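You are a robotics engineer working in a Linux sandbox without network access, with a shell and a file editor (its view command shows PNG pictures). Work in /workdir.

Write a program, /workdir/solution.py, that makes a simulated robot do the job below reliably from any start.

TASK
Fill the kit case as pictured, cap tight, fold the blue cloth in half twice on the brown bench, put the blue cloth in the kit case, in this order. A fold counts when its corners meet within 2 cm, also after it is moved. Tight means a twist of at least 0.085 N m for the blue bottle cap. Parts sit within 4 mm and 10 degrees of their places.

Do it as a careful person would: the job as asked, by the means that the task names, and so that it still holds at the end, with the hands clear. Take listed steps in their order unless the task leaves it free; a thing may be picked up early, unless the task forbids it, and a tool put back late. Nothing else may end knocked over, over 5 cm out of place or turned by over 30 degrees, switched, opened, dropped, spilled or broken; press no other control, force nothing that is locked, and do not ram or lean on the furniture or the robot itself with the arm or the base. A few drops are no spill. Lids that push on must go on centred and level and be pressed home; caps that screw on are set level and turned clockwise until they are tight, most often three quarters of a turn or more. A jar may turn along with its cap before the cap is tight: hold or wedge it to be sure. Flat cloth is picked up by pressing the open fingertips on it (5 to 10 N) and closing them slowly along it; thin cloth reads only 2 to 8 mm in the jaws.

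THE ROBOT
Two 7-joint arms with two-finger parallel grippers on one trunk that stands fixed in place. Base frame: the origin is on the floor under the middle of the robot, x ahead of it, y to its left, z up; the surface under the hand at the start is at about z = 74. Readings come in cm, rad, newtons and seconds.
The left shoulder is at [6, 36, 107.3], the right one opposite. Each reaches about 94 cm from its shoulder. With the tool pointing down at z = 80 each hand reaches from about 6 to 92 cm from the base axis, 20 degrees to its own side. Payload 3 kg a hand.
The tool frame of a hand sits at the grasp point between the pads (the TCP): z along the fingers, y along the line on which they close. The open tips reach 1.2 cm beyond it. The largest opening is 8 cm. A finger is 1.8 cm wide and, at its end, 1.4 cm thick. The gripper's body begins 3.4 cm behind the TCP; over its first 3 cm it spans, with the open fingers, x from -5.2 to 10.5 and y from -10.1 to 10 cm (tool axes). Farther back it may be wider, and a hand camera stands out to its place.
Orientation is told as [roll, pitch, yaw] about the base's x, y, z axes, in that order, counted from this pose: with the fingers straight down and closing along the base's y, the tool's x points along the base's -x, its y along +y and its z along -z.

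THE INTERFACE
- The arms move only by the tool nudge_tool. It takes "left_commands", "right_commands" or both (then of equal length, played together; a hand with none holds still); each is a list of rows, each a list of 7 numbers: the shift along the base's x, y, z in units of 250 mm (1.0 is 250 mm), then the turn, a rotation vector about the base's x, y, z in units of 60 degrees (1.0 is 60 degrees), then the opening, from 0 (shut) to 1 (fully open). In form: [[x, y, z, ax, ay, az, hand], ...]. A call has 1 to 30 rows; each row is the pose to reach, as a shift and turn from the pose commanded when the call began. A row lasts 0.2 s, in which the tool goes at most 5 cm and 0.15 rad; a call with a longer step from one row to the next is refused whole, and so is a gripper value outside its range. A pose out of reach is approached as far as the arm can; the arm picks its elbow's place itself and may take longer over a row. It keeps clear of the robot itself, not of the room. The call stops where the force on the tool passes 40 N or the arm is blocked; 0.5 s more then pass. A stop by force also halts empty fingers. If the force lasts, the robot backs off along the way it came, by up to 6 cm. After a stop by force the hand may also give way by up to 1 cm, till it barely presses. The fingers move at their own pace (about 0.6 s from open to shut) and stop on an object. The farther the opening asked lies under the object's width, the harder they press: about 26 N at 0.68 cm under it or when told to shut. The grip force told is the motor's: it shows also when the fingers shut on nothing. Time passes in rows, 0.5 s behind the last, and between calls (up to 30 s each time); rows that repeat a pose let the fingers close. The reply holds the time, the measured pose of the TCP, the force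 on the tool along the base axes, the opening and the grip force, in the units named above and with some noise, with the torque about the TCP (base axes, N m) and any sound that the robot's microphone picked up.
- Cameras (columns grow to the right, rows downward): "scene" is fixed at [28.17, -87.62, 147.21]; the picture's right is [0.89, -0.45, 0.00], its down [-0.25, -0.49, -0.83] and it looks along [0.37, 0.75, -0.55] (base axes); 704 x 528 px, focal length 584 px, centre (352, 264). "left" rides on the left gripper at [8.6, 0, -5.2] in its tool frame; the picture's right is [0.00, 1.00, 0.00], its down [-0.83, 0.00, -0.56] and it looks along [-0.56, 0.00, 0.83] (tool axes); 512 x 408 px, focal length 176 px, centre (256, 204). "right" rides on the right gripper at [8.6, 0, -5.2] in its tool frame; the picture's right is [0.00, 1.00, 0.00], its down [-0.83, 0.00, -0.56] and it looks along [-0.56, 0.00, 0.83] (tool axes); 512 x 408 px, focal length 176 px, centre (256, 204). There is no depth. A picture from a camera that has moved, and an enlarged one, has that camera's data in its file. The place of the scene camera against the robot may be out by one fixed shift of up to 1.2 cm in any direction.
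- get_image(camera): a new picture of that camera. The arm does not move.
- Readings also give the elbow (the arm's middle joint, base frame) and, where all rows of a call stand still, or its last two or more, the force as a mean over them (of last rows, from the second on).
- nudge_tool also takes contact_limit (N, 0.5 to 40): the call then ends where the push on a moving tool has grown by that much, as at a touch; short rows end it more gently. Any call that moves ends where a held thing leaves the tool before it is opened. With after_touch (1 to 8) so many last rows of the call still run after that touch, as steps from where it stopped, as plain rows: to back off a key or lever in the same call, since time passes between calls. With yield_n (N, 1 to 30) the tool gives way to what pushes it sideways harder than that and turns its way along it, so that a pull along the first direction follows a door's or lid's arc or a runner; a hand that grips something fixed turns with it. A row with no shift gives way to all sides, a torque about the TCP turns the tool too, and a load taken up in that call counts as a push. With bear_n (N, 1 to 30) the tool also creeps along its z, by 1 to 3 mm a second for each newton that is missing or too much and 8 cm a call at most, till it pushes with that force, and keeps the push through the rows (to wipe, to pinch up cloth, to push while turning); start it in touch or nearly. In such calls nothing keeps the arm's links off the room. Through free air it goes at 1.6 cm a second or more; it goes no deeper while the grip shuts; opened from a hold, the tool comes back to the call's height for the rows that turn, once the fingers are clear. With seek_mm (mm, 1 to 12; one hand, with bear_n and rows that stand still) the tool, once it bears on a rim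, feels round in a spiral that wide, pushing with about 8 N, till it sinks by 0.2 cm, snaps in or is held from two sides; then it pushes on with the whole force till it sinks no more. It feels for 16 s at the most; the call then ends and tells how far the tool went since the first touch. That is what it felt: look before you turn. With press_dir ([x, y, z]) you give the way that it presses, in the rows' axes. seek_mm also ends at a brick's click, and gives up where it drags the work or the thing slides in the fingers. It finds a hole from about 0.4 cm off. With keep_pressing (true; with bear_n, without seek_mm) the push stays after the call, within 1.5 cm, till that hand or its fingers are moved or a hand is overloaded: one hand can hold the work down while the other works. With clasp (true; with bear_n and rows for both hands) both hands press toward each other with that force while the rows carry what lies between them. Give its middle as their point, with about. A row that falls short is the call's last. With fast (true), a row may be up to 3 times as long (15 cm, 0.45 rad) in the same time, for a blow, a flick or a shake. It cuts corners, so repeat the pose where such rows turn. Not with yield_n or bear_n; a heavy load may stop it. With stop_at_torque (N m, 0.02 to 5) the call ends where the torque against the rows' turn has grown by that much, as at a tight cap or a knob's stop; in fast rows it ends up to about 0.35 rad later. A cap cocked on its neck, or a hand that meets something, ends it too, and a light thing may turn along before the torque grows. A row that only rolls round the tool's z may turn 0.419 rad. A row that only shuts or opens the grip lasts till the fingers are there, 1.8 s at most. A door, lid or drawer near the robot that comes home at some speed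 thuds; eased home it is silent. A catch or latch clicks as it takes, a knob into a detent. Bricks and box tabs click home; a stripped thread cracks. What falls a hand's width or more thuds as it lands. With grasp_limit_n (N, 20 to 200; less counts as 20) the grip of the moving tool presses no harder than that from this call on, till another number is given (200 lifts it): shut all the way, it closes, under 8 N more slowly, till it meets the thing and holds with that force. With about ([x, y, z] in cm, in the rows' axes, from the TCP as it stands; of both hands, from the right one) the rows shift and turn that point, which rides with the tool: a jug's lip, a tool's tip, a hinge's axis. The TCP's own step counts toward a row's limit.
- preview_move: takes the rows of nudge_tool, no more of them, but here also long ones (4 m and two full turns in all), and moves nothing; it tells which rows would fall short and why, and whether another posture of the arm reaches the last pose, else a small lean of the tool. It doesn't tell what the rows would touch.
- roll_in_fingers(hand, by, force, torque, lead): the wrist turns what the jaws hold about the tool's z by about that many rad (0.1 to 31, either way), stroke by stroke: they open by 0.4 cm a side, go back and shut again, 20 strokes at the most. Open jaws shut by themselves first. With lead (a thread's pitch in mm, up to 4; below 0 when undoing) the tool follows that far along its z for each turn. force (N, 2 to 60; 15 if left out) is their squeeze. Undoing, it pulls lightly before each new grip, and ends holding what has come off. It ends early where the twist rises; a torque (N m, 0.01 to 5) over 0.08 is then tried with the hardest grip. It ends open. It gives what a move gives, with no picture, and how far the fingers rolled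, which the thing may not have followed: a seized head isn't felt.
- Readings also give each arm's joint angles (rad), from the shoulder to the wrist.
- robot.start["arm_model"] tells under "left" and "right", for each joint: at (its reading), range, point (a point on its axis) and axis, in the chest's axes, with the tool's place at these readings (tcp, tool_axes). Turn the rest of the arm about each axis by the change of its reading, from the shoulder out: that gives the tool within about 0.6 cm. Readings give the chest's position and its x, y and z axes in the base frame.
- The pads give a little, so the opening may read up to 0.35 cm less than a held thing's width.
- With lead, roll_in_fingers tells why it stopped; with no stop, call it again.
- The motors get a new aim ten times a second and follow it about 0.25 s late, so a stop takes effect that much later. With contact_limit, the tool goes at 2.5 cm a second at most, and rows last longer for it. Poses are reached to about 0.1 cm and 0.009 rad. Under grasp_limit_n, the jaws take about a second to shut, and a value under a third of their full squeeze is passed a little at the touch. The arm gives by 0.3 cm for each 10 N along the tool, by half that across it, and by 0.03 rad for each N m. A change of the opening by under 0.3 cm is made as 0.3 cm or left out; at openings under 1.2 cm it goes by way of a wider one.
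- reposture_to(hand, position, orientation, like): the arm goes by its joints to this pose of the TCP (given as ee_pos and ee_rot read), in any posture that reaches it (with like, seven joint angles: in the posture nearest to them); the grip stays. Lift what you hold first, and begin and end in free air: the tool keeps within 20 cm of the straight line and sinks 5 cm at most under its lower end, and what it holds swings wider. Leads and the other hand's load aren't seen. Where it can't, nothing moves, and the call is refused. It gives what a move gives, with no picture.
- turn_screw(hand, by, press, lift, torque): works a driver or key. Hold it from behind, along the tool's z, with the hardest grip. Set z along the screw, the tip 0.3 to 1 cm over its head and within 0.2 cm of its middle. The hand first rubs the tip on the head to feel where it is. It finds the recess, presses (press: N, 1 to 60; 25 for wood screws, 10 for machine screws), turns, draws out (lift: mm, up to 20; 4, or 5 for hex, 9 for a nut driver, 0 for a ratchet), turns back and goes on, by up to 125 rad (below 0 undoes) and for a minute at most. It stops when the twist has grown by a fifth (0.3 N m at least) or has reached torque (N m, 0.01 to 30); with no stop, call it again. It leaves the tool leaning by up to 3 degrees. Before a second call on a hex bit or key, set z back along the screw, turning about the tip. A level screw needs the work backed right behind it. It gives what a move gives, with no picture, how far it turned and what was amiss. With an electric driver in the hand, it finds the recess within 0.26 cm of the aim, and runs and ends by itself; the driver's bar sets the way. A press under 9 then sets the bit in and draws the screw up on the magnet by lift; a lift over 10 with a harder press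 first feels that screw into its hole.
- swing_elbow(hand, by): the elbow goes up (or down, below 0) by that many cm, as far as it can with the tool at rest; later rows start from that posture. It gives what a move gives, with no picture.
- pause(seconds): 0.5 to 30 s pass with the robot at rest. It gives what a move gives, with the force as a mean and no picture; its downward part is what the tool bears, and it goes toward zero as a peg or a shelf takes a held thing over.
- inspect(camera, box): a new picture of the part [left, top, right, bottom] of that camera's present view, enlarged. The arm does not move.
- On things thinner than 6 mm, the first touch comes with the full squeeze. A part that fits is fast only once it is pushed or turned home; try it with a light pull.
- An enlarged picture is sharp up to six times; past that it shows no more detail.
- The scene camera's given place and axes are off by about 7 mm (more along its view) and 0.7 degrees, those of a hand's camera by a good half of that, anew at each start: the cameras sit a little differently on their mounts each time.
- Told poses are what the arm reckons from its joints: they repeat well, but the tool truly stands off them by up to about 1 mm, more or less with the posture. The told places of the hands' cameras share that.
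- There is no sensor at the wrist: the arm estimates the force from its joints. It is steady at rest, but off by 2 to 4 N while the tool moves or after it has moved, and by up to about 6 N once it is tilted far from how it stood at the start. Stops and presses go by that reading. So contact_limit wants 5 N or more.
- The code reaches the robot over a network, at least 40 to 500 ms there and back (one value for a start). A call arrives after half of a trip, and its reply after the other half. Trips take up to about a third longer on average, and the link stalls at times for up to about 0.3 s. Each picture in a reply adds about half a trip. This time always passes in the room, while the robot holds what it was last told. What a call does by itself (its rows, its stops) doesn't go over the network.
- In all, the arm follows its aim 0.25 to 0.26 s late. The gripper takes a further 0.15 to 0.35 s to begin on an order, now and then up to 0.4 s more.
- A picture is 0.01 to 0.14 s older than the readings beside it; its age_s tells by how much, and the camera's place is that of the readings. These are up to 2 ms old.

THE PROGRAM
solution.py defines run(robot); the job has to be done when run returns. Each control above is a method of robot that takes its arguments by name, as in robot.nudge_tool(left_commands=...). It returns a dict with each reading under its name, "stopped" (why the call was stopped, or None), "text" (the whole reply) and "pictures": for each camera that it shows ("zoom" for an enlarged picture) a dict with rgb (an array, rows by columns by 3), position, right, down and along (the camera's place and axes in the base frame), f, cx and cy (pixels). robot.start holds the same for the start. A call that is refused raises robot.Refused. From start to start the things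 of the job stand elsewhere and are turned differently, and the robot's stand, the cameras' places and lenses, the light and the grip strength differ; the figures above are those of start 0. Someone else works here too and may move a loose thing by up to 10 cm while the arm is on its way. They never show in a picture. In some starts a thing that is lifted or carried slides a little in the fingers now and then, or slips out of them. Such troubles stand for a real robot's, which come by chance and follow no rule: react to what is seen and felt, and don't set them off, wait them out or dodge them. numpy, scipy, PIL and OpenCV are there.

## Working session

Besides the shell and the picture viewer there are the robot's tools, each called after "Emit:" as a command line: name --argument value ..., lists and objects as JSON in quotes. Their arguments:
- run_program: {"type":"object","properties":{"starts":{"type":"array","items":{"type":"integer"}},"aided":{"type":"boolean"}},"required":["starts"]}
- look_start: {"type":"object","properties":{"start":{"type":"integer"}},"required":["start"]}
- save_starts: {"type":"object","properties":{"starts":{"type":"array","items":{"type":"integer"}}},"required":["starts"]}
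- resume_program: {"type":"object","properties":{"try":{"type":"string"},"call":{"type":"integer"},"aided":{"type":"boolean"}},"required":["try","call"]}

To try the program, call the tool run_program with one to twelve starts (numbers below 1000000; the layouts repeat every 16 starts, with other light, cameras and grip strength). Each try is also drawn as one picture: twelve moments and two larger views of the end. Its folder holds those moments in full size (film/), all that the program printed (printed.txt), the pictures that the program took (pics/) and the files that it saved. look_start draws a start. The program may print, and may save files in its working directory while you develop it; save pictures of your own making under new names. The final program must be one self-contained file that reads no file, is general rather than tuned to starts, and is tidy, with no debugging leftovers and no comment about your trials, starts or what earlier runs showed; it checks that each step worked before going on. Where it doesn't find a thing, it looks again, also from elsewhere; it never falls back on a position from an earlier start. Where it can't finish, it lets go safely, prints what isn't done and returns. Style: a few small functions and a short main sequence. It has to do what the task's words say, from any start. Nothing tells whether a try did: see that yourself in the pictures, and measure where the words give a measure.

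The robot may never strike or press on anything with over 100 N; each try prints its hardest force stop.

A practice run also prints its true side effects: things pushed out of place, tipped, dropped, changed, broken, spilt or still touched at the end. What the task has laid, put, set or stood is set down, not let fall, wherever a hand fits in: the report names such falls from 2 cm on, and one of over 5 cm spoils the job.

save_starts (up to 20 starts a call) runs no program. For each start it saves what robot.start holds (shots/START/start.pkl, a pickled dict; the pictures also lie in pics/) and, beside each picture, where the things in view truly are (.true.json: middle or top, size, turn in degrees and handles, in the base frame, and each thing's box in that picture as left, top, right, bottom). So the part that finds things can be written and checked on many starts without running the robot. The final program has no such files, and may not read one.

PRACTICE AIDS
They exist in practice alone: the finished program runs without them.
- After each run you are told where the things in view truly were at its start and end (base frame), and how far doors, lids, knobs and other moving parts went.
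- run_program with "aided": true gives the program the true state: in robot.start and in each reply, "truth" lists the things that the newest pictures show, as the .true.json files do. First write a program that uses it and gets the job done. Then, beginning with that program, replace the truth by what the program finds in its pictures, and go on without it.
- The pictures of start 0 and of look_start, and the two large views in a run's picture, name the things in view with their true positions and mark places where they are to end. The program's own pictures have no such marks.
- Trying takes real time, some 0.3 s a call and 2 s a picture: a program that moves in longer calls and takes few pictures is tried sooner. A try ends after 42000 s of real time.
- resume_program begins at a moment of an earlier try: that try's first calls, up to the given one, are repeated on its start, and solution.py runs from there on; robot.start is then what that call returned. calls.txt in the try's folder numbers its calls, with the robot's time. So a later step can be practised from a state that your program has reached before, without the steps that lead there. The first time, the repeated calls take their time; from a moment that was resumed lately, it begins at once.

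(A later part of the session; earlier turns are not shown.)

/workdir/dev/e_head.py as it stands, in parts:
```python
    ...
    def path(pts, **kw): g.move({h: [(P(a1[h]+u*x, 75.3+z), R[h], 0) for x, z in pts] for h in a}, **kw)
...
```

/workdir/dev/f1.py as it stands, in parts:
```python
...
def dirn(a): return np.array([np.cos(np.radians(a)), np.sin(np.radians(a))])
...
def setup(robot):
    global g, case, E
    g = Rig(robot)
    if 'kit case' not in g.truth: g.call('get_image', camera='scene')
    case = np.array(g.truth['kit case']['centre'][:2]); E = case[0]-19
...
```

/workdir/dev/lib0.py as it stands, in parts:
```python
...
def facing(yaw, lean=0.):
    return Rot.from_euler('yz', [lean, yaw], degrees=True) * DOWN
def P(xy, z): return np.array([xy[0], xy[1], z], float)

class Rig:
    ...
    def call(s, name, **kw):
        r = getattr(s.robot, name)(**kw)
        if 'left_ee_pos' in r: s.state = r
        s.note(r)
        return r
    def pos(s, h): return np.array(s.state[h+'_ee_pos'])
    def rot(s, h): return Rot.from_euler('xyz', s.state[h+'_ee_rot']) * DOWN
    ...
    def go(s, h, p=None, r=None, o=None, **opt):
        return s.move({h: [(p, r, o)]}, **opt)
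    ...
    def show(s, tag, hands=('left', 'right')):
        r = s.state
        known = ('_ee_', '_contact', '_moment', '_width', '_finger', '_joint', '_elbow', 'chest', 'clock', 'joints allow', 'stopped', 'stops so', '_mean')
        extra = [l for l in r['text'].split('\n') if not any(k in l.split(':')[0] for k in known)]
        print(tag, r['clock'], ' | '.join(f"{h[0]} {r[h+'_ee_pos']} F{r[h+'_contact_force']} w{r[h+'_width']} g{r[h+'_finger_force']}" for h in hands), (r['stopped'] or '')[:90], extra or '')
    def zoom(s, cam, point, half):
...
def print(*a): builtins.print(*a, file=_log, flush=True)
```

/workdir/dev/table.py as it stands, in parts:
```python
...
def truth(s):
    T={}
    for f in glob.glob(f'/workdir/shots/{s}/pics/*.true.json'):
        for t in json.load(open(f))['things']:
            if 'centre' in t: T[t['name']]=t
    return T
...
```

View /workdir/tmp/a.png

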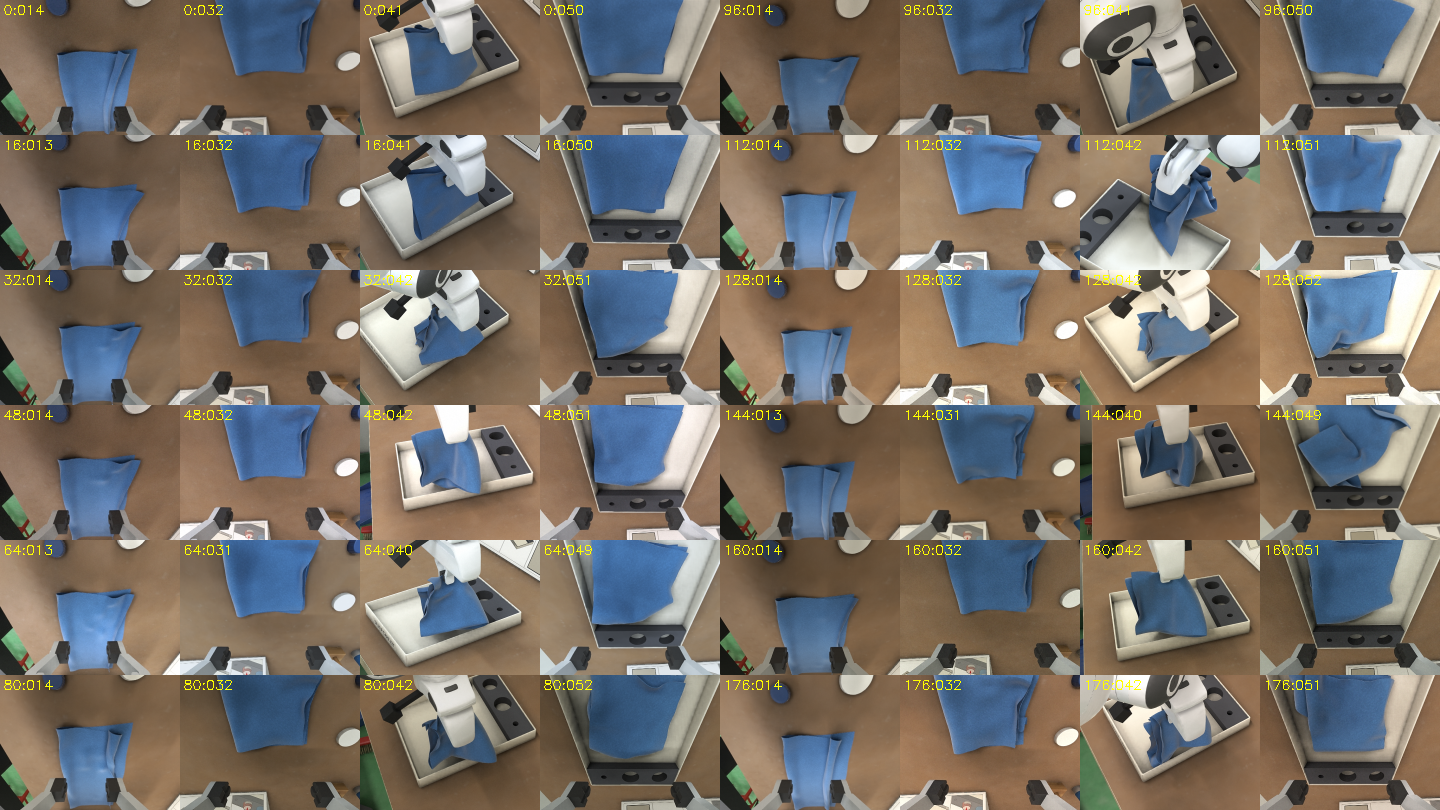

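```bash
cd /workdir; ls; ls dev runs; cat dev/lib0.py; cat dev/f1.py; cat dev/f6.py; cat dev/e11.py
```

```text
dev
pics
runs
shots
solution.py
start0
tmp
dev:
e1.py
e10.py
e11.py
e2.py
e3.py
e4.py
e5.py
e6.py
e7.py
e8.py
e9.py
e_head.py
f1.py
f2.py
f3.py
f4.py
f5.py
f6.py
film.py
grid.py
lib0.py
logs.sh
multi.py
sheet.py
table.py

runs:
002_start13
003_start0
004_start0
005_start0
005_start4
006_start0
006_start16
006_start32
006_start48
006_start64
006_start80
007_start0
007_start16
007_start32
007_start48
008_start0
008_start16
008_start32
008_start48
008_start64
008_start80
009_start0
009_start16
009_start32
009_start48
009_start64
009_start80
010_start0
010_start16
010_start32
010_start48
010_start64
010_start80
011_start0
011_start16
011_start32
011_start48
011_start64
011_start80
012_start0
012_start16
012_start32
012_start48
012_start64
012_start80
013_start0
013_start16
013_start32
013_start48
013_start64
013_start80
014_start0
014_start1
014_start14
015_start25
015_start41
015_start57
015_start73
015_start89
015_start9
016_start0
016_start16
017_start0
017_start16
017_start30
017_start32
017_start44
017_start9
018_start14
018_start30
018_start46
019_start0
019_start16
019_start32
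019_start48
019_start64
019_start80
020_start0
020_start112
020_start128
020_start144
020_start16
020_start160
020_start176
020_start32
020_start48
020_start64
020_start80
020_start96
021_start0
021_start112
021_start128
021_start144
021_start16
021_start160
021_start176
021_start32
021_start48
021_start64
021_start80
021_start96
022_start0
022_start16
022_start32
022_start48
022_start64
022_start80
023_start0
023_start16
023_start32
023_start48
023_start64
023_start80
024_start0
024_start16
024_start32
024_start48
024_start64
024_start80
025_start0
025_start16
025_start32
025_start48
025_start64
025_start80
026_start0
026_start112
026_start128
026_start144
026_start16
026_start160
026_start176
026_start32
026_start48
026_start64
026_start80
026_start96
027_start0
027_start112
027_start128
027_start144
027_start16
027_start160
027_start176
027_start32
027_start48
027_start64
027_start80
027_start96
import time, json
import numpy as np, cv2
from scipy.spatial.transform import Rotation as Rot

DOWN = Rot.from_matrix(np.diag([-1., 1., -1.]))
UP = np.array([0., 0., 1.])
def facing(yaw, lean=0.):
    return Rot.from_euler('yz', [lean, yaw], degrees=True) * DOWN
def P(xy, z): return np.array([xy[0], xy[1], z], float)

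class Rig:
    def __init__(s, robot):
        s.robot, s.state = robot, robot.start
        s.opening = {h: (0. if s.state[h+'_finger_force'] > 5 else s.state[h+'_width']) for h in ('left', 'right')}
        s.truth = {}
        s.aim = {h: (s.pos(h), s.rot(h)) for h in s.opening}
        s.note(robot.start)
    def note(s, r):
        for t in r.get('truth') or []:
            if 'centre' in t: s.truth[t['name']] = t
    def call(s, name, **kw):
        r = getattr(s.robot, name)(**kw)
        if 'left_ee_pos' in r: s.state = r
        s.note(r)
        return r
    def pos(s, h): return np.array(s.state[h+'_ee_pos'])
    def rot(s, h): return Rot.from_euler('xyz', s.state[h+'_ee_rot']) * DOWN
    def force(s, h): return np.array(s.state[h+'_contact_force'])
    def move(s, paths, step=4.5, turn=0.14, hold=0, rows=1, **opt):
        tracks = {h: [(*s.aim[h], s.opening[h])] for h in paths}
        for i in range(len(next(iter(paths.values())))):
            goals = {h: tuple(a if b is None else b for a, b in zip(tracks[h][-1], paths[h][i])) for h in paths}
            n = rows
            for h, (p, r, o) in goals.items():
                p0, r0, _ = tracks[h][-1]
                n = max(n, np.linalg.norm(p-p0)/step, (r*r0.inv()).magnitude()/turn)
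            n = int(np.ceil(n))
            for h, (p, r, o) in goals.items():
                p0, r0, o0 = tracks[h][-1]
                rv = (r*r0.inv()).as_rotvec()
                tracks[h] += [(p0+(p-p0)*k/n, Rot.from_rotvec(rv*k/n)*r0, o0+(o-o0)*k/n) for k in range(1, n+1)]
        for h in tracks: tracks[h] += [tracks[h][-1]]*hold
        N = len(next(iter(tracks.values())))
        for a in range(0, N-1, 30):
            cmd = {}
            for h, t in tracks.items():
                p0, r0, _ = t[a]
                cmd[h+'_commands'] = [[*map(float, (p-p0)/25), *map(float, (r*r0.inv()).as_rotvec()/(np.pi/3)), float(np.clip(o/8, 0, 1))] for p, r, o in t[a+1:a+31]]
                s.opening[h] = t[min(a+30, N-1)][2]; s.aim[h] = t[min(a+30, N-1)][:2]
            r = s.call('nudge_tool', **cmd, **opt)
            miss = max(np.linalg.norm(s.pos(h)-t[min(a+30, N-1)][0]) for h, t in tracks.items())
            if miss > .6 and not r['stopped'] and not opt: print('SHORT %.1f' % miss, s.extra())
            if r['stopped'] or 'bear_n' in opt or 'out of reach' in r['text']:
                for h in tracks: s.aim[h] = (s.pos(h), s.rot(h))
            if r['stopped']:
                print('STOP', r['clock'], r['stopped'].replace('the force on the tool passed its limit','FORCE')[:110]); break
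        return r
    def go(s, h, p=None, r=None, o=None, **opt):
        return s.move({h: [(p, r, o)]}, **opt)
    def extra(s):
        known = ('_ee_', '_contact', '_moment', '_width', '_finger', '_joint', '_elbow', 'chest', 'clock', 'joints allow', 'stops so', '_mean')
        return [l[:260] for l in s.state['text'].split('\n') if not any(k in l.split(':')[0] for k in known)]
    def show(s, tag, hands=('left', 'right')):
        r = s.state
        known = ('_ee_', '_contact', '_moment', '_width', '_finger', '_joint', '_elbow', 'chest', 'clock', 'joints allow', 'stopped', 'stops so', '_mean')
        extra = [l for l in r['text'].split('\n') if not any(k in l.split(':')[0] for k in known)]
        print(tag, r['clock'], ' | '.join(f"{h[0]} {r[h+'_ee_pos']} F{r[h+'_contact_force']} w{r[h+'_width']} g{r[h+'_finger_force']}" for h in hands), (r['stopped'] or '')[:90], extra or '')
    def zoom(s, cam, point, half):
        c = s.robot.start['pictures'].get(cam) if cam == 'scene' else None
        if c is None:
            if not hasattr(s, 'sc'): s.sc = s.call('get_image', camera='scene')['pictures']['scene']
            c = s.sc
        d = np.asarray(point)-c['position']; z = d@c['along']
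        u, v, w = c['cx']+c['f']*(d@c['right'])/z, c['cy']+c['f']*(d@c['down'])/z, max(59, c['f']*half/z)
        return s.call('inspect', camera=cam, box=[int(max(0,u-w)), int(max(0,v-.75*w)), int(min(704,u+w)), int(min(528,v+.75*w))])

import os, builtins
VAR = int(os.getcwd().split('start')[-1].split('_')[0])//16
_log = open('log.txt', 'w')
def print(*a): builtins.print(*a, file=_log, flush=True)
X, Y = np.array([1., 0]), np.array([0, 1.])
SG = {'left': 1, 'right': -1}
def dirn(a): return np.array([np.cos(np.radians(a)), np.sin(np.radians(a))])
def ang(v): return np.degrees(np.arctan2(v[1], v[0]))
def setup(robot):
    global g, case, E
    g = Rig(robot)
    if 'kit case' not in g.truth: g.call('get_image', camera='scene')
    case = np.array(g.truth['kit case']['centre'][:2]); E = case[0]-19
def C(k='own_corners'): return np.array(g.truth['blue cloth'][k])[:, :2]
def Z(h): g.call('inspect', camera=h, box=[96,60,416,315])
def T(tag):
    t = g.truth['blue cloth']; c = np.array(t['own_corners'])
    print(tag, ' '.join('%.1f,%.1f,%.1f' % tuple(p-(0,0,74)) for p in c), 'top', t['top_z'], t['lies_open'], 'spread %.1f' % max(np.linalg.norm(p-q) for p in c for q in c))
def W(tag):
    r = g.state
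    print(tag, r['clock'], ' | '.join(f"z{r[h+'_ee_pos'][2]} F{r[h+'_contact_force']} w{r[h+'_width']}" for h in SG))

def press(a, R, O, depth=.12, top=76., z=75.27):
    g.move({h: [(P(a[h], top+k), R[h], O) for k in (6, 4, 3, 2, 1, 0)] for h in a})
    g.move({h: [(P(a[h], z), R[h], O)] for h in a}, step=.15, hold=1)
    return {h: g.pos(h)[2]-depth for h in a}
def fold1(xf=7, yc=30, ahead=5.6, stagger=0):
    e, O, s = -0.4, 4.5, 2.5
    nl, nr, fr, fl = C()
    v = (nl-nr)/np.linalg.norm(nl-nr); u = np.array([v[1], -v[0]]); y = ang(u)
    R = {h: facing(y-90*SG[h]) for h in SG}
    a = {'left': nl+(e+O/2)*u-s*v, 'right': nr+(e+O/2)*u+s*v}
    g.move({h: [(P(a[h], 95), R[h], O)] for h in a})
    z = press(a, R, O)
    g.move({h: [(P(a[h], z[h]), None, O)]+[(P(a[h]+u*O/2*k/10, z[h]), None, O*(1-k/10)) for k in range(1, 11)] for h in a}, hold=3)
    L = 27.2; half = np.linalg.norm(a['left']-a['right'])/2; m0 = (a['left']+a['right'])/2+u*O/2
    def pair(pts, o=0, **kw):
        g.move({h: [(P(m+sg*half*dirn(yy+90), 75.3+z), Rot.from_euler('yz', [t, yy], degrees=True)*facing(-90*sg), o) for m, z, yy, t in pts] for h, sg in SG.items()}, **kw)
    m1 = np.array([E+xf-2, case[1]+yc])
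    pair([(m0,3,y,0), (m0+4*u,15,y,0), (m0+4*u,L+1.5,y,0), (m1, L+1.5, 0, 0)], step=2.5, hold=3)
    if min(g.state[h+'_width'] for h in a) < .12: W('lost'); return False
    pair([(m1+2*X,L,0,0), (m1+11*X,L-4,0,0), (m1+24*X,L-17,0,0)], step=2)
    g.call('get_image', camera='left'); c = C()
    H = 3.
    yy = ang(c[3]-c[2])-90; m2 = (c[2]+c[3])/2+ahead*X+stagger*Y
    pair([(m2+x*X, z, yy, t) for x, z, t in [(8,7.5,15),(3,5,30),(0,H,30)]], step=1.5)
    pair([(m2-3*X, H, yy, 30)], o=6, rows=2, hold=2)
    pair([(m2-3*X, 12, yy, 0)], o=6, step=2)
    g.call('get_image', camera='left'); T('fold1')
    return True
def unit(v): return v/np.linalg.norm(v)
def S2(tag):
    t = g.truth['blue cloth']; c = np.array(t['own_corners'])[[3, 0, 1, 2]]; d = c[1:]-c[0]
    print(tag, 'x', *['%4.1f' % v for v in d[:, 0]], ' y', *['%4.1f' % v for v in d[:, 1]], ' z', *['%3.1f' % v for v in d[:, 2]], 'top %.1f' % (t['top_z']-74), t['lies_open'], 'SP %.1f' % max(np.linalg.norm(p-q) for p in c for q in c))
def pitch(d, f): return Rot.from_rotvec(np.cross(UP, P(d, 0))*np.radians(f))
def pinch(e, d, R, O, tilt, depth=.12, gap=.4, z=75.25):
    a = {h: e[h]+(O/2-gap)*d for h in e}
    z = press(a, {h: pitch(d, -tilt)*R[h] for h in e}, O, depth, z=z)
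    g.move({h: [(P(a[h]+d*O/2*k/10, z[h]), None, O*(1-k/10)) for k in range(11)]+[(None, None, 0)]*2+[(P(a[h]+d*O/2, z[h]+.2), None, 0)] for h in e}, hold=1)
    if g.state['stopped']: g.move({h: [(None, None, 0)] for h in e}, hold=3)
    print('  shut', *[g.state[h+'_width'] for h in e])
    return {h: a[h]+d*O/2 for h in e}
def tip(xy, z, R, o=0): return (P(xy, 74+z)-1.25*R.apply([0, 0, 1]), R, o)
def arc(M, d, r, R, pts):
    g.move({h: [tip(M[h]-d*r*np.cos(np.radians(t)), .4+r*np.sin(np.radians(t)), pitch(d, f)*R[h]) for t, f in pts] for h in M}, step=1.5)
def release(d, R):
    p = {h: g.aim[h][0] for h in R}
    g.move({h: [(p[h]+P(d*2, .2), R[h], 4)] for h in R}, rows=4, hold=2)
    g.move({h: [(P(p[h][:2]+d*k, z), None, 4) for k, z in ((4, 76.4), (4, 79), (-2, 86))] for h in R}, step=1.2)
def fold1s(O=4.5, s=3.5, more=(-1.6, -.2), wide=.4, xc=5, yc=32):
    nl, nr, fr, fl = C(); v = unit(nl-nr); u = np.array([v[1], -v[0]])
    R = {h: facing(ang(u)-90*SG[h]) for h in SG}
    e = {'left': nl-s*v, 'right': nr+s*v}
    g.move({h: [(P(e[h], 95), R[h], O)] for h in e})
    a = pinch(e, u, R, O, 1., .08, z=75.27); half = np.linalg.norm(a['left']-a['right'])/2; r = 15.15-(O-.4)
    m = np.array([E+xc, case[1]+yc])
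    g.move({h: [tip(a[h], 3, R[h]), tip(m+SG[h]*half*Y+X, 5, facing(-90*SG[h])), tip(m+SG[h]*half*Y-2*X, r-.5, facing(-90*SG[h]))] for h in a}, step=1.5)
    g.call('get_image', camera='left'); c = C(); v = unit(c[3]-c[2]); u = np.array([v[1], -v[0]])
    print('  far', c[3].round(1), c[2].round(1))
    R = {h: facing(ang(u)-90*SG[h]) for h in SG}
    M = {h: (c[2]+c[3])/2+SG[h]*(half+wide)*v-(15.15-m)*u for h, m in zip(SG, more)}
    arc(M, u, r-.5, R, ((90, 0), (110, 10), (130, 25), (150, 25), (165, 20), (177, 10)))
    release(u, R); Z('left'); c = C()
    print('f1err', (c[0]-c[3]).round(1), (c[1]-c[2]).round(1), np.array(g.truth['blue cloth']['own_corners'])[:2, 2], g.truth['blue cloth']['top_z'])
def flip(s=8, O=5, more=0):
    h = 'right'
    c = C(); v = unit(c[3]-c[2]); u = np.array([v[1], -v[0]]); R = {h: facing(ang(u))}
    e = c[2]-s*u+v*min(0, (c[1]-c[2])@v/2); M = {h: (c[2]+c[3])/2-s*u}
    g.move({'left': [(P((E+15, 55), 100), facing(-45), 8)], h: [(P(e, 88), R[h], O)]})
    pinch({h: e}, v, R, O, 2.5, .15); r = 15.15-(O-.4)
    arc(M, v, r-.5, R, ((15, 0), (30, 0), (50, 0), (70, 0), (90, 0)))
    arc({h: M[h]+more*v}, v, r-.5, R, ((110, 10), (130, 25), (150, 25), (165, 20), (176, 10)))
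    release(v, R); g.go(h, P(M[h]+7*v+4*u, 86), None, 8); Z(h); S2('fold2')
def carry2(kind, *par):
    h = 'right'
    k = C('corners'); mid = k.mean(0); w = unit(C().mean(0)-mid); y = ang(w)-45; u, v = dirn(y), dirn(y+90); t = C().mean(0)
    if kind in ('corner', 'vertex', 'M'):
        d = {'corner': -w, 'vertex': w, 'M': dirn(y-45)}[kind]; t = t if kind == 'corner' else k[np.argmin(k@d)]
        R = facing((ang(d)+90) % 180-90); a, b = t+d*(par[0]-3.5), t+d*par[0]
        z = press({h: a}, {h: R}, 8, .05, top=76., z=75.15)[h]
        g.move({h: [(P(a, z), None, 8), (P(b, z), None, 8)]+[(P(b, z), None, 8*(1-k/14)) for k in range(1, 15)]}, step=.5, hold=3)
    else:
        O, s = par
        d, e = {'end': (-v, u*(t@u-s)+v*(k@v).max()), 'crease': (v, u*(t@u-s)+v*(k@v).min())}[kind]
        R = facing(y); b = pinch({h: e}, d, {h: R}, O, 18/O, .15)[h]
    Z(h); S2('  grip')
    end = b+case-(4.5, 0)-mid; L = 2*(mid-b)@d+4
    g.move({h: [tip(b, 3, R), tip(b+d*4, L+5, R), tip(end+d*6, L+5, R)]}, step=1.5); g.zoom('scene', g.pos(h)-8*UP, 18)
    g.move({h: [tip(end+d*6, L-1, R), tip(end+d*2, 5, R), tip(end, 1, R)]}, step=1.2)
    g.move({h: [tip(end-d*(1 if len(par) > 1 else 0), 1, R, 4)]}, rows=4, hold=2)
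    g.move({h: [tip(end-d, 6, R, 4), (P(case-(1, 0), 88), facing(0), 8)]}, step=1.5); Z(h); S2('case ')

def pat(floor=0):
    h = 'right'; k = C('corners'); t = C().mean(0); t = t+unit(k.mean(0)-t)*2
    R = facing(0)
    g.move({h: [(P(t, z+floor), R, 1.5) for z in (82, 80, 79, 78, 77, 76.5, 76, 75.7, 75.55)]}, hold=5)
    g.move({h: [(P(t, 78+floor), R, 1.5), (P(k.mean(0)+4*X, 88), R, 8)]}, step=2); Z(h); S2('  pat')
def carry3(kind, O, s, phi, H):
    h = 'right'
    k = C('corners'); mid = k.mean(0); c = C(); t = c.mean(0)
    y = min((ang(k[i]-k[i-1]) for i in range(4)), key=abs); u, v = dirn(y), dirn(y+90)
    d, e, y0, x = {'end': (-v, u*(t@u-s)+v*(c@v).max(), y, 7.5-s), 'free': (-u, v*(t@v-s)+u*(c@u).max(), y-90, s-7.5)}[kind]
    R = facing(y0); b = pinch({h: e}, d, {h: R}, O, 20/(O+1.4), .12, z=75.3)[h]
    Z(h); S2('  grip')
    L = 15.5-(O-.4); end = case+(x-3, L-8.3); R1 = facing(0)
    g.move({h: [tip(b, 3, R), tip(b+d*4, L+5, R), tip(end-Y*(L+1), L+5, R1)]}, step=1.5); g.zoom('scene', g.pos(h)-8*UP, 18)
    g.move({h: [tip(end-Y*(L+1), L+1.5, R1), tip(end-Y*L*.55, L-2, pitch(Y, phi)*R1), tip(end-Y*1.5, 4.5, pitch(Y, phi)*R1), tip(end, H, pitch(Y, phi)*R1)]}, step=1.2)
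    g.move({h: [tip(end+Y*1.5, H+.1+.03*phi, pitch(Y, phi)*R1, 4)]}, rows=4, hold=2)
    g.move({h: [tip(end+Y*2, 6, R1, 4), (P(case-(1, 0), 88), R1, 8)]}, step=1.5); Z(h); S2('case ')
def run(robot):
    setup(robot)
    print('variant', VARS[VAR])
    fold1s(*VARS[VAR][0]); flip(7.5, 5, .5); pat(); carry3(*VARS[VAR][1]); pat(.4)
VARS = [(f, c) for f in ((4.5, 3.5), (4.5, 2.2)) for c in (('end', 5, 7, 12, 1.5), ('end', 6.5, 7, 12, 1.5), ('free', 5, 7, 12, 1.5), ('free', 6.5, 7, 12, 1.5), ('free', 5, 7, 25, 3.8), ('free', 5, 4.5, 0, 1))]
```

View /workdir/start0/pics/000_scene.png

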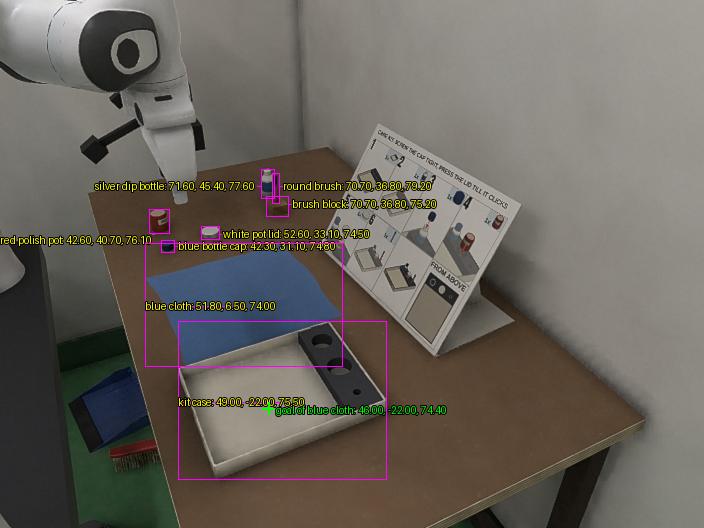

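```bash
cd /workdir; cat dev/table.py; python3 - <<'E'
import sys; sys.path.insert(0,'dev')
import io,contextlib
with contextlib.redirect_stdout(io.StringIO()):
    from table import truth
import numpy as np
for s in range(16):
    t=truth(s)
    print(s, ' '.join('%s(%.0f,%.0f)'%(k.split()[-1],*v['centre'][:2]) for k,v in sorted(t.items()) if 'centre' in v))
t=truth(0)
for k,v in t.items(): print(k,v)
E
cat dev/multi.py dev/sheet.py dev/logs.sh
```

```text
import json,glob,numpy as np
def truth(s):
    T={}
    for f in glob.glob(f'/workdir/shots/{s}/pics/*.true.json'):
        for t in json.load(open(f))['things']:
            if 'centre' in t: T[t['name']]=t
    return T
if __name__=='__main__':
  for s in range(16):
    T=truth(s)
    print(s,' '.join('%s(%.0f,%.0f)'%(n.split()[-1],*T[n]['centre'][:2]) if n in T else n.split()[-1]+'(?)' for n in ['kit case','blue cloth','silver dip bottle','blue bottle cap','red polish pot','white pot lid','round brush']))
0 cap(42,31) cloth(52,6) block(71,37) case(49,-22) pot(43,41) brush(71,37) bottle(72,45) lid(53,33)
1 cap(52,22) cloth(61,-1) block(72,18) case(64,-32) pot(66,22) brush(72,18) bottle(55,30) lid(76,31)
2 cap(45,18) cloth(47,-3) block(58,30) leaflet(77,8) case(44,-32) pot(39,20) brush(58,30) bottle(42,36) lid(51,25)
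3 cap(65,41) cloth(57,5) block(52,34) case(49,-27) pot(70,16) brush(52,34) bottle(40,26) lid(41,39)
4 cap(58,27) cloth(49,2) block(59,34) leaflet(85,14) case(49,-27) pot(52,26) brush(59,34) bottle(42,38) lid(41,31)
5 cap(68,20) cloth(60,-2) block(55,28) leaflet(88,3) case(54,-32) pot(72,29) brush(55,28) bottle(52,22) lid(50,36)
6 cap(34,20) cloth(42,-1) block(66,29) leaflet(77,-10) case(44,-32) pot(48,26) brush(66,29) bottle(42,17) lid(75,18)
7 cap(48,22) cloth(36,4) block(59,24) leaflet(77,-5) case(39,-27) pot(34,35) brush(59,24) bottle(38,48) lid(32,25)
8 cap(42,17) cloth(57,-3) block(74,18) leaflet(88,-14) case(54,-32) pot(53,19) brush(74,18) bottle(48,26) lid(70,35)
9 cap(57,24) cloth(57,-4) block(72,19) leaflet(88,1) case(54,-32) pot(38,25) brush(72,19) bottle(47,24) lid(64,21)
10 cap(43,54) cloth(53,7) block(52,39) case(49,-22) pot(49,32) brush(52,39) bottle(39,37) lid(36,29)
11 cap(48,33) cloth(47,-4) block(65,18) leaflet(78,-11) case(44,-32) pot(34,25) brush(65,18) bottle(42,29) lid(54,28)
12 cap(58,33) cloth(50,-7) block(71,20) leaflet(84,-12) case(49,-37) pot(49,22) brush(71,20) bottle(65,28) lid(45,28)
13 cap(47,21) cloth(57,-3) block(64,19) case(54,-32) pot(54,24) brush(64,19) bottle(49,33) lid(65,35)
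14 cap(31,30) cloth(43,1) block(51,27) leaflet(70,-4) case(39,-32) pot(58,37) brush(51,27) bottle(63,29) lid(40,25)
15 cap(33,17) cloth(42,-2) block(58,20) leaflet(73,-15) case(39,-32) pot(41,33) brush(58,20) bottle(58,35) lid(26,21)
silver dip bottle {'name': 'silver dip bottle', 'centre': [71.6, 45.4, 77.6], 'size': [3.5, 3.4, 7.2], 'yaw': 162.0, 'tilt': 0, 'foot_top_z': [74.0, 81.2], 'box': [277, 235, 295, 267]}
red polish pot {'name': 'red polish pot', 'centre': [42.6, 40.7, 76.1], 'size': [4.0, 3.9, 4.3], 'yaw': 57.0, 'tilt': 0, 'foot_top_z': [74.0, 78.3], 'box': [257, 87, 287, 121]}
round brush {'name': 'round brush', 'centre': [70.7, 36.8, 79.2], 'size': [1.5, 1.5, 9.4], 'yaw': 89.0, 'tilt': 0, 'foot_top_z': [74.5, 83.9], 'box': [244, 243, 252, 275]}
blue bottle cap {'name': 'blue bottle cap', 'centre': [42.3, 31.1, 74.8], 'size': [2.5, 2.5, 1.6], 'yaw': 29.0, 'tilt': 0, 'foot_top_z': [74.0, 75.6], 'box': [195, 90, 214, 111]}
white pot lid {'name': 'white pot lid', 'centre': [52.6, 33.1, 74.5], 'size': [4.1, 4.1, 1.0], 'yaw': 79.0, 'tilt': 0, 'foot_top_z': [74.0, 75.0], 'box': [214, 154, 237, 178]}
blue cloth {'name': 'blue cloth', 'centre': [51.8, 6.5, 74.0], 'corners': [[35.5, 21.6, 74.1], [36.8, -8.7, 74.1], [67.1, -8.0, 74.1], [65.9, 22.2, 74.1]], 'top_z': 74.1, 'own_corners': [[35.5, 21.6, 74.1], [36.8, -8.7, 74.1], [67.1, -8.0, 74.1], [65.9, 22.2, 74.1]], 'lies_open': 1.0, 'box': [0, 39, 184, 227]}
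brush block {'name': 'brush block', 'centre': [70.7, 36.8, 75.2], 'size': [5.0, 4.0, 2.5], 'yaw': -91.0, 'tilt': 0, 'foot_top_z': [74.0, 76.5], 'box': [238, 231, 260, 251]}
kit case {'name': 'kit case', 'centre': [49.0, -22.0, 75.5], 'size': [21.5, 27.5, 3.0], 'yaw': -90.0, 'tilt': 0, 'foot_top_z': [74.0, 77.0], 'box': [0, 186, 23, 220]}
import sys, glob, cv2, numpy as np
runs=sorted(glob.glob(f'/workdir/runs/{sys.argv[1]}*'),key=lambda r:int(r.split('start')[-1].split('_')[0]))
W=int(sys.argv[2]); sel=eval(sys.argv[3]) if len(sys.argv)>3 else None
rows=[]
for run in runs:
    fs=[f for f in sorted(glob.glob(run+'/pics/*.png')) if not f.split('/')[-1].startswith('000')]
    if sel: fs=[fs[i] for i in sel if -len(fs)<=i<len(fs)]
    ims=[]
    for f in fs:
        im=cv2.resize(cv2.imread(f),(W,W*3//4),interpolation=cv2.INTER_AREA); cv2.putText(im,run.split('start')[-1]+':'+f.split('/')[-1][:-4],(3,14),0,.5,(0,255,255),1); ims.append(im)
    rows.append(ims)
n=max(map(len,rows))
cv2.imwrite('/workdir/tmp/a.png',np.vstack([np.hstack(r+[np.zeros((W*3//4,W,3),np.uint8)]*(n-len(r))) for r in rows]))
import sys, glob, cv2, numpy as np
run=sorted(glob.glob(f'/workdir/runs/{sys.argv[1]}*'))[-1]
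pat=sys.argv[2] if len(sys.argv)>2 else ''
cols=int(sys.argv[3]) if len(sys.argv)>3 else 3
W=int(sys.argv[4]) if len(sys.argv)>4 else 1400//cols
fs=sorted(glob.glob(run+'/pics/*.png'))
if '-' in pat:
    a,b=map(int,pat.split('-')); fs=[f for f in fs if a<=int(f.split('/')[-1][:3])<=b]
elif ',' in pat:
    ids=[int(x) for x in pat.split(',') if x]; fs=[f for f in fs if int(f.split('/')[-1][:3]) in ids]
else: fs=[f for f in fs if pat in f.split('/')[-1] and not f.split('/')[-1].startswith('000')]
ims=[]
for f in fs:
    im=cv2.resize(cv2.imread(f),(W,W*3//4),interpolation=cv2.INTER_AREA); cv2.putText(im,f.split('/')[-1][:-4],(3,14),0,.5,(0,255,255),1); ims.append(im)
while len(ims)%cols: ims.append(np.zeros_like(ims[0]))
cv2.imwrite('/workdir/tmp/a.png',np.vstack([np.hstack(ims[i:i+cols]) for i in range(0,len(ims),cols)]))
print(run,len(fs))
#!/bin/bash
for d in $(ls -d /workdir/runs/$1_* | sort -t't' -k3 -n); do echo -n "== ${d##*start} "; grep -E "${2:-.}" $d/log.txt | cut -c1-${3:-170}; done
```

View /workdir/start0/pics/000_left.png

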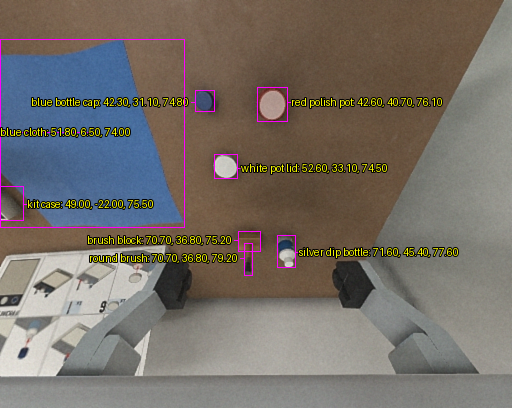

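View /workdir/start0/pics/000_right.png

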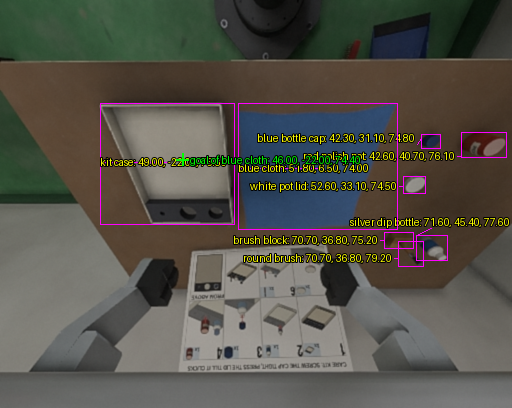

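```bash
cd /workdir; ls runs/027_start0 runs/027_start0/pics | head -60; f=$(ls runs/027_start0/pics/*zoom*.json | head -1); cat $f; python3 -c "
import cv2,glob
for f in sorted(glob.glob('runs/002_start13/pics/*.png'))+sorted(glob.glob('runs/027_start0/pics/*.png')): print(f, cv2.imread(f).shape)
"; head -30 runs/002_start13/calls.txt | cut -c1-200; python3 - <<'E'
import pickle
for s in range(16):
    r=pickle.load(open(f'/workdir/shots/{s}/start.pkl','rb'))
    print(s,r['left_ee_pos'],r['right_ee_pos'],[ (k,round(p['f'],1)) for k,p in r['pictures'].items()], list(r['pictures']['left'].keys()) if s==0 else '')
E
```

```text
runs/027_start0:
calls.txt
film
film.png
log.txt
pics
printed.txt
solution.py

runs/027_start0/pics:
000_left.json
000_left.png
000_right.json
000_right.png
000_scene.json
000_scene.png
008_left.json
008_left.png
014_zoom.json
014_zoom.png
028_zoom.json
028_zoom.png
032_zoom.json
032_zoom.png
037_zoom.json
037_zoom.png
041_zoom.json
041_zoom.png
046_zoom.json
046_zoom.png
050_zoom.json
050_zoom.png
{"position": [46.58, 30.46, 91.28], "right": [0.9999, 0.0136, 0.0034], "down": [0.0092, -0.8291, 0.559], "along": [0.0105, -0.5589, -0.8292], "f": 281.2, "cx": 256.0, "cy": 230.4, "age_s": 0.034}runs/002_start13/pics/000_left.png (408, 512, 3)
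runs/002_start13/pics/000_right.png (408, 512, 3)
runs/002_start13/pics/000_scene.png (528, 704, 3)
runs/002_start13/pics/001_zoom.png (528, 704, 3)
runs/002_start13/pics/002_zoom.png (528, 704, 3)
runs/002_start13/pics/003_zoom.png (528, 704, 3)
runs/002_start13/pics/004_zoom.png (528, 704, 3)
runs/002_start13/pics/005_zoom.png (528, 704, 3)
runs/002_start13/pics/006_zoom.png (528, 704, 3)
runs/002_start13/pics/007_left.png (408, 512, 3)
runs/002_start13/pics/008_zoom.png (408, 512, 3)
runs/002_start13/pics/009_zoom.png (408, 512, 3)
runs/027_start0/pics/000_left.png (408, 512, 3)
runs/027_start0/pics/000_right.png (408, 512, 3)
runs/027_start0/pics/000_scene.png (528, 704, 3)
runs/027_start0/pics/008_left.png (408, 512, 3)
runs/027_start0/pics/014_zoom.png (408, 512, 3)
runs/027_start0/pics/028_zoom.png (408, 512, 3)
runs/027_start0/pics/032_zoom.png (408, 512, 3)
runs/027_start0/pics/037_zoom.png (408, 512, 3)
runs/027_start0/pics/041_zoom.png (528, 704, 3)
runs/027_start0/pics/046_zoom.png (408, 512, 3)
runs/027_start0/pics/050_zoom.png (408, 512, 3)
1 0.1 s inspect
2 0.2 s inspect
3 0.4 s inspect
4 0.6 s inspect
5 0.8 s inspect
6 1.0 s inspect
7 1.1 s get_image
8 1.3 s inspect
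9 1.5 s inspect
10 2.4 s nudge_tool
0 [48.71, 38.77, 99.65] [40.72, -5.53, 107.5] [('scene', 584.0), ('right', 175.7), ('left', 175.7)] ['position', 'right', 'down', 'along', 'f', 'cx', 'cy', 'age_s', 'rgb']
1 [45.63, 26.17, 99.02] [59.82, -24.37, 105.46] [('scene', 725.3), ('right', 175.7), ('left', 175.7)] 
2 [56.88, 31.44, 105.7] [61.49, -13.18, 102.72] [('scene', 635.7), ('right', 175.7), ('left', 175.7)] 
3 [49.21, 32.68, 102.01] [40.8, -4.59, 104.71] [('scene', 725.3), ('right', 175.7), ('left', 175.7)] 
4 [44.56, 30.04, 98.12] [62.36, -13.06, 105.98] [('scene', 645.0), ('right', 175.7), ('left', 175.7)] 
5 [54.28, 34.13, 106.13] [60.86, -18.94, 104.3] [('scene', 518.7), ('right', 175.7), ('left', 175.7)] 
6 [48.7, 21.86, 99.81] [49.9, -20.66, 104.43] [('scene', 725.3), ('right', 175.7), ('left', 175.7)] 
7 [43.26, 27.97, 103.13] [65.73, -11.17, 104.1] [('scene', 359.3), ('right', 175.7), ('left', 175.7)] 
8 [53.66, 34.48, 98.98] [53.64, -21.84, 105.92] [('scene', 509.5), ('right', 175.7), ('left', 175.7)] 
9 [56.79, 25.52, 99.24] [55.6, -23.53, 106.28] [('scene', 725.3), ('right', 175.7), ('left', 175.7)] 
10 [43.12, 46.01, 102.49] [48.34, -4.36, 104.16] [('scene', 347.8), ('right', 175.7), ('left', 175.7)] 
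11 [52.6, 37.05, 100.49] [62.53, -17.58, 102.35] [('scene', 300.6), ('right', 175.7), ('left', 175.7)] 
12 [61.5, 24.88, 101.89] [59.99, -20.29, 108.31] [('scene', 575.6), ('right', 175.7), ('left', 175.7)] 
13 [47.76, 33.99, 102.99] [49.8, -17.74, 100.02] [('scene', 588.8), ('right', 175.7), ('left', 175.7)] 
14 [54.68, 35.08, 108.6] [55.14, -14.31, 101.94] [('scene', 602.7), ('right', 175.7), ('left', 175.7)] 
15 [47.8, 31.86, 101.71] [62.8, -22.35, 103.26] [('scene', 597.7), ('right', 175.7), ('left', 175.7)] 
```

```bash
cd /workdir/dev; cat > r1.py <<'E'
def camera_pose(h):
    p, R = g.pos(h), g.rot(h)
    return p+R.apply([8.6, 0, -5.2]), R.apply([0, 1, 0]), R.apply([-.83, 0, -.56]), R.apply([-.56, 0, .83])
def peek(h, point, half):
    c, r, d, a = camera_pose(h); q = np.asarray(point)-c; z = q@a
    u, v, w = 256+175.7*(q@r)/z, 204+175.7*(q@d)/z, max(43, 175.7*half/z)
    return g.call('inspect', camera=h, box=[int(max(0, u-w)), int(max(0, v-.797*w)), int(min(512, u+w)), int(min(408, v+.797*w))])
def TT(*names):
    for n in names:
        t = g.truth[n]; print('   ', n, t['centre'], 'yaw', t['yaw'], 'tilt', t['tilt'], t['foot_top_z'], {k: v for k, v in t.items() if k not in ('name', 'centre', 'size', 'yaw', 'tilt', 'foot_top_z', 'box')})
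def at(n): return np.array(g.truth[n]['centre'][:2])
BOT, CAP, POT, LID, BRU = 'silver dip bottle', 'blue bottle cap', 'red polish pot', 'white pot lid', 'round brush'
E
cat > e12.py <<'E'
def run(robot):
    setup(robot); h = 'right'; m = case+(10.5, 0)
    for yaw, z in ((0, 84), (-90, 84), (90, 84)):
        g.go(h, P(m+5*dirn(yaw), z+5), facing(yaw/2)); g.go(h, P(m+5*dirn(yaw), z), facing(yaw)); peek(h, P(m, 76.5), 12)
    g.go(h, P(m, 90), facing(0))
    h = 'left'; b = at(BRU)
    g.go(h, P(b-6*X, 86), facing(0)); peek(h, P(b, 79), 8)
    g.go(h, P(b, 88), facing(0), 4); peek(h, P(b, 80), 6)
    g.go(h, P(b, 81), step=1.2); g.show('at', [h]); g.go(h, o=0); g.show('shut', [h]); peek(h, P(b, 80), 6); TT(BRU)
    g.go(h, P(b, 86), step=1); g.show('lift', [h]); g.zoom('scene', P(b, 81), 6); TT(BRU)
    q = b-(10, 0)
    g.go(h, P(q, 86), step=2); g.go(h, P(q, 81.2), step=1); g.go(h, P(q, 80), contact_limit=5, step=.1); g.show('down', [h])
    g.go(h, o=4, rows=5); g.go(h, P(q, 89), step=1); g.zoom('scene', P(q, 79), 6); peek(h, P(q, 80), 6); TT(BRU)
    for n in (BOT, CAP, POT, LID):
        b = at(n); top = g.truth[n]['foot_top_z'][1]
        g.go(h, P(b, 88), facing(0), 8); peek(h, P(b, (74+top)/2), 6)
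E
cat lib0.py f1.py f6.py r1.py e12.py > ../solution.py
```

```text
(no output)
```

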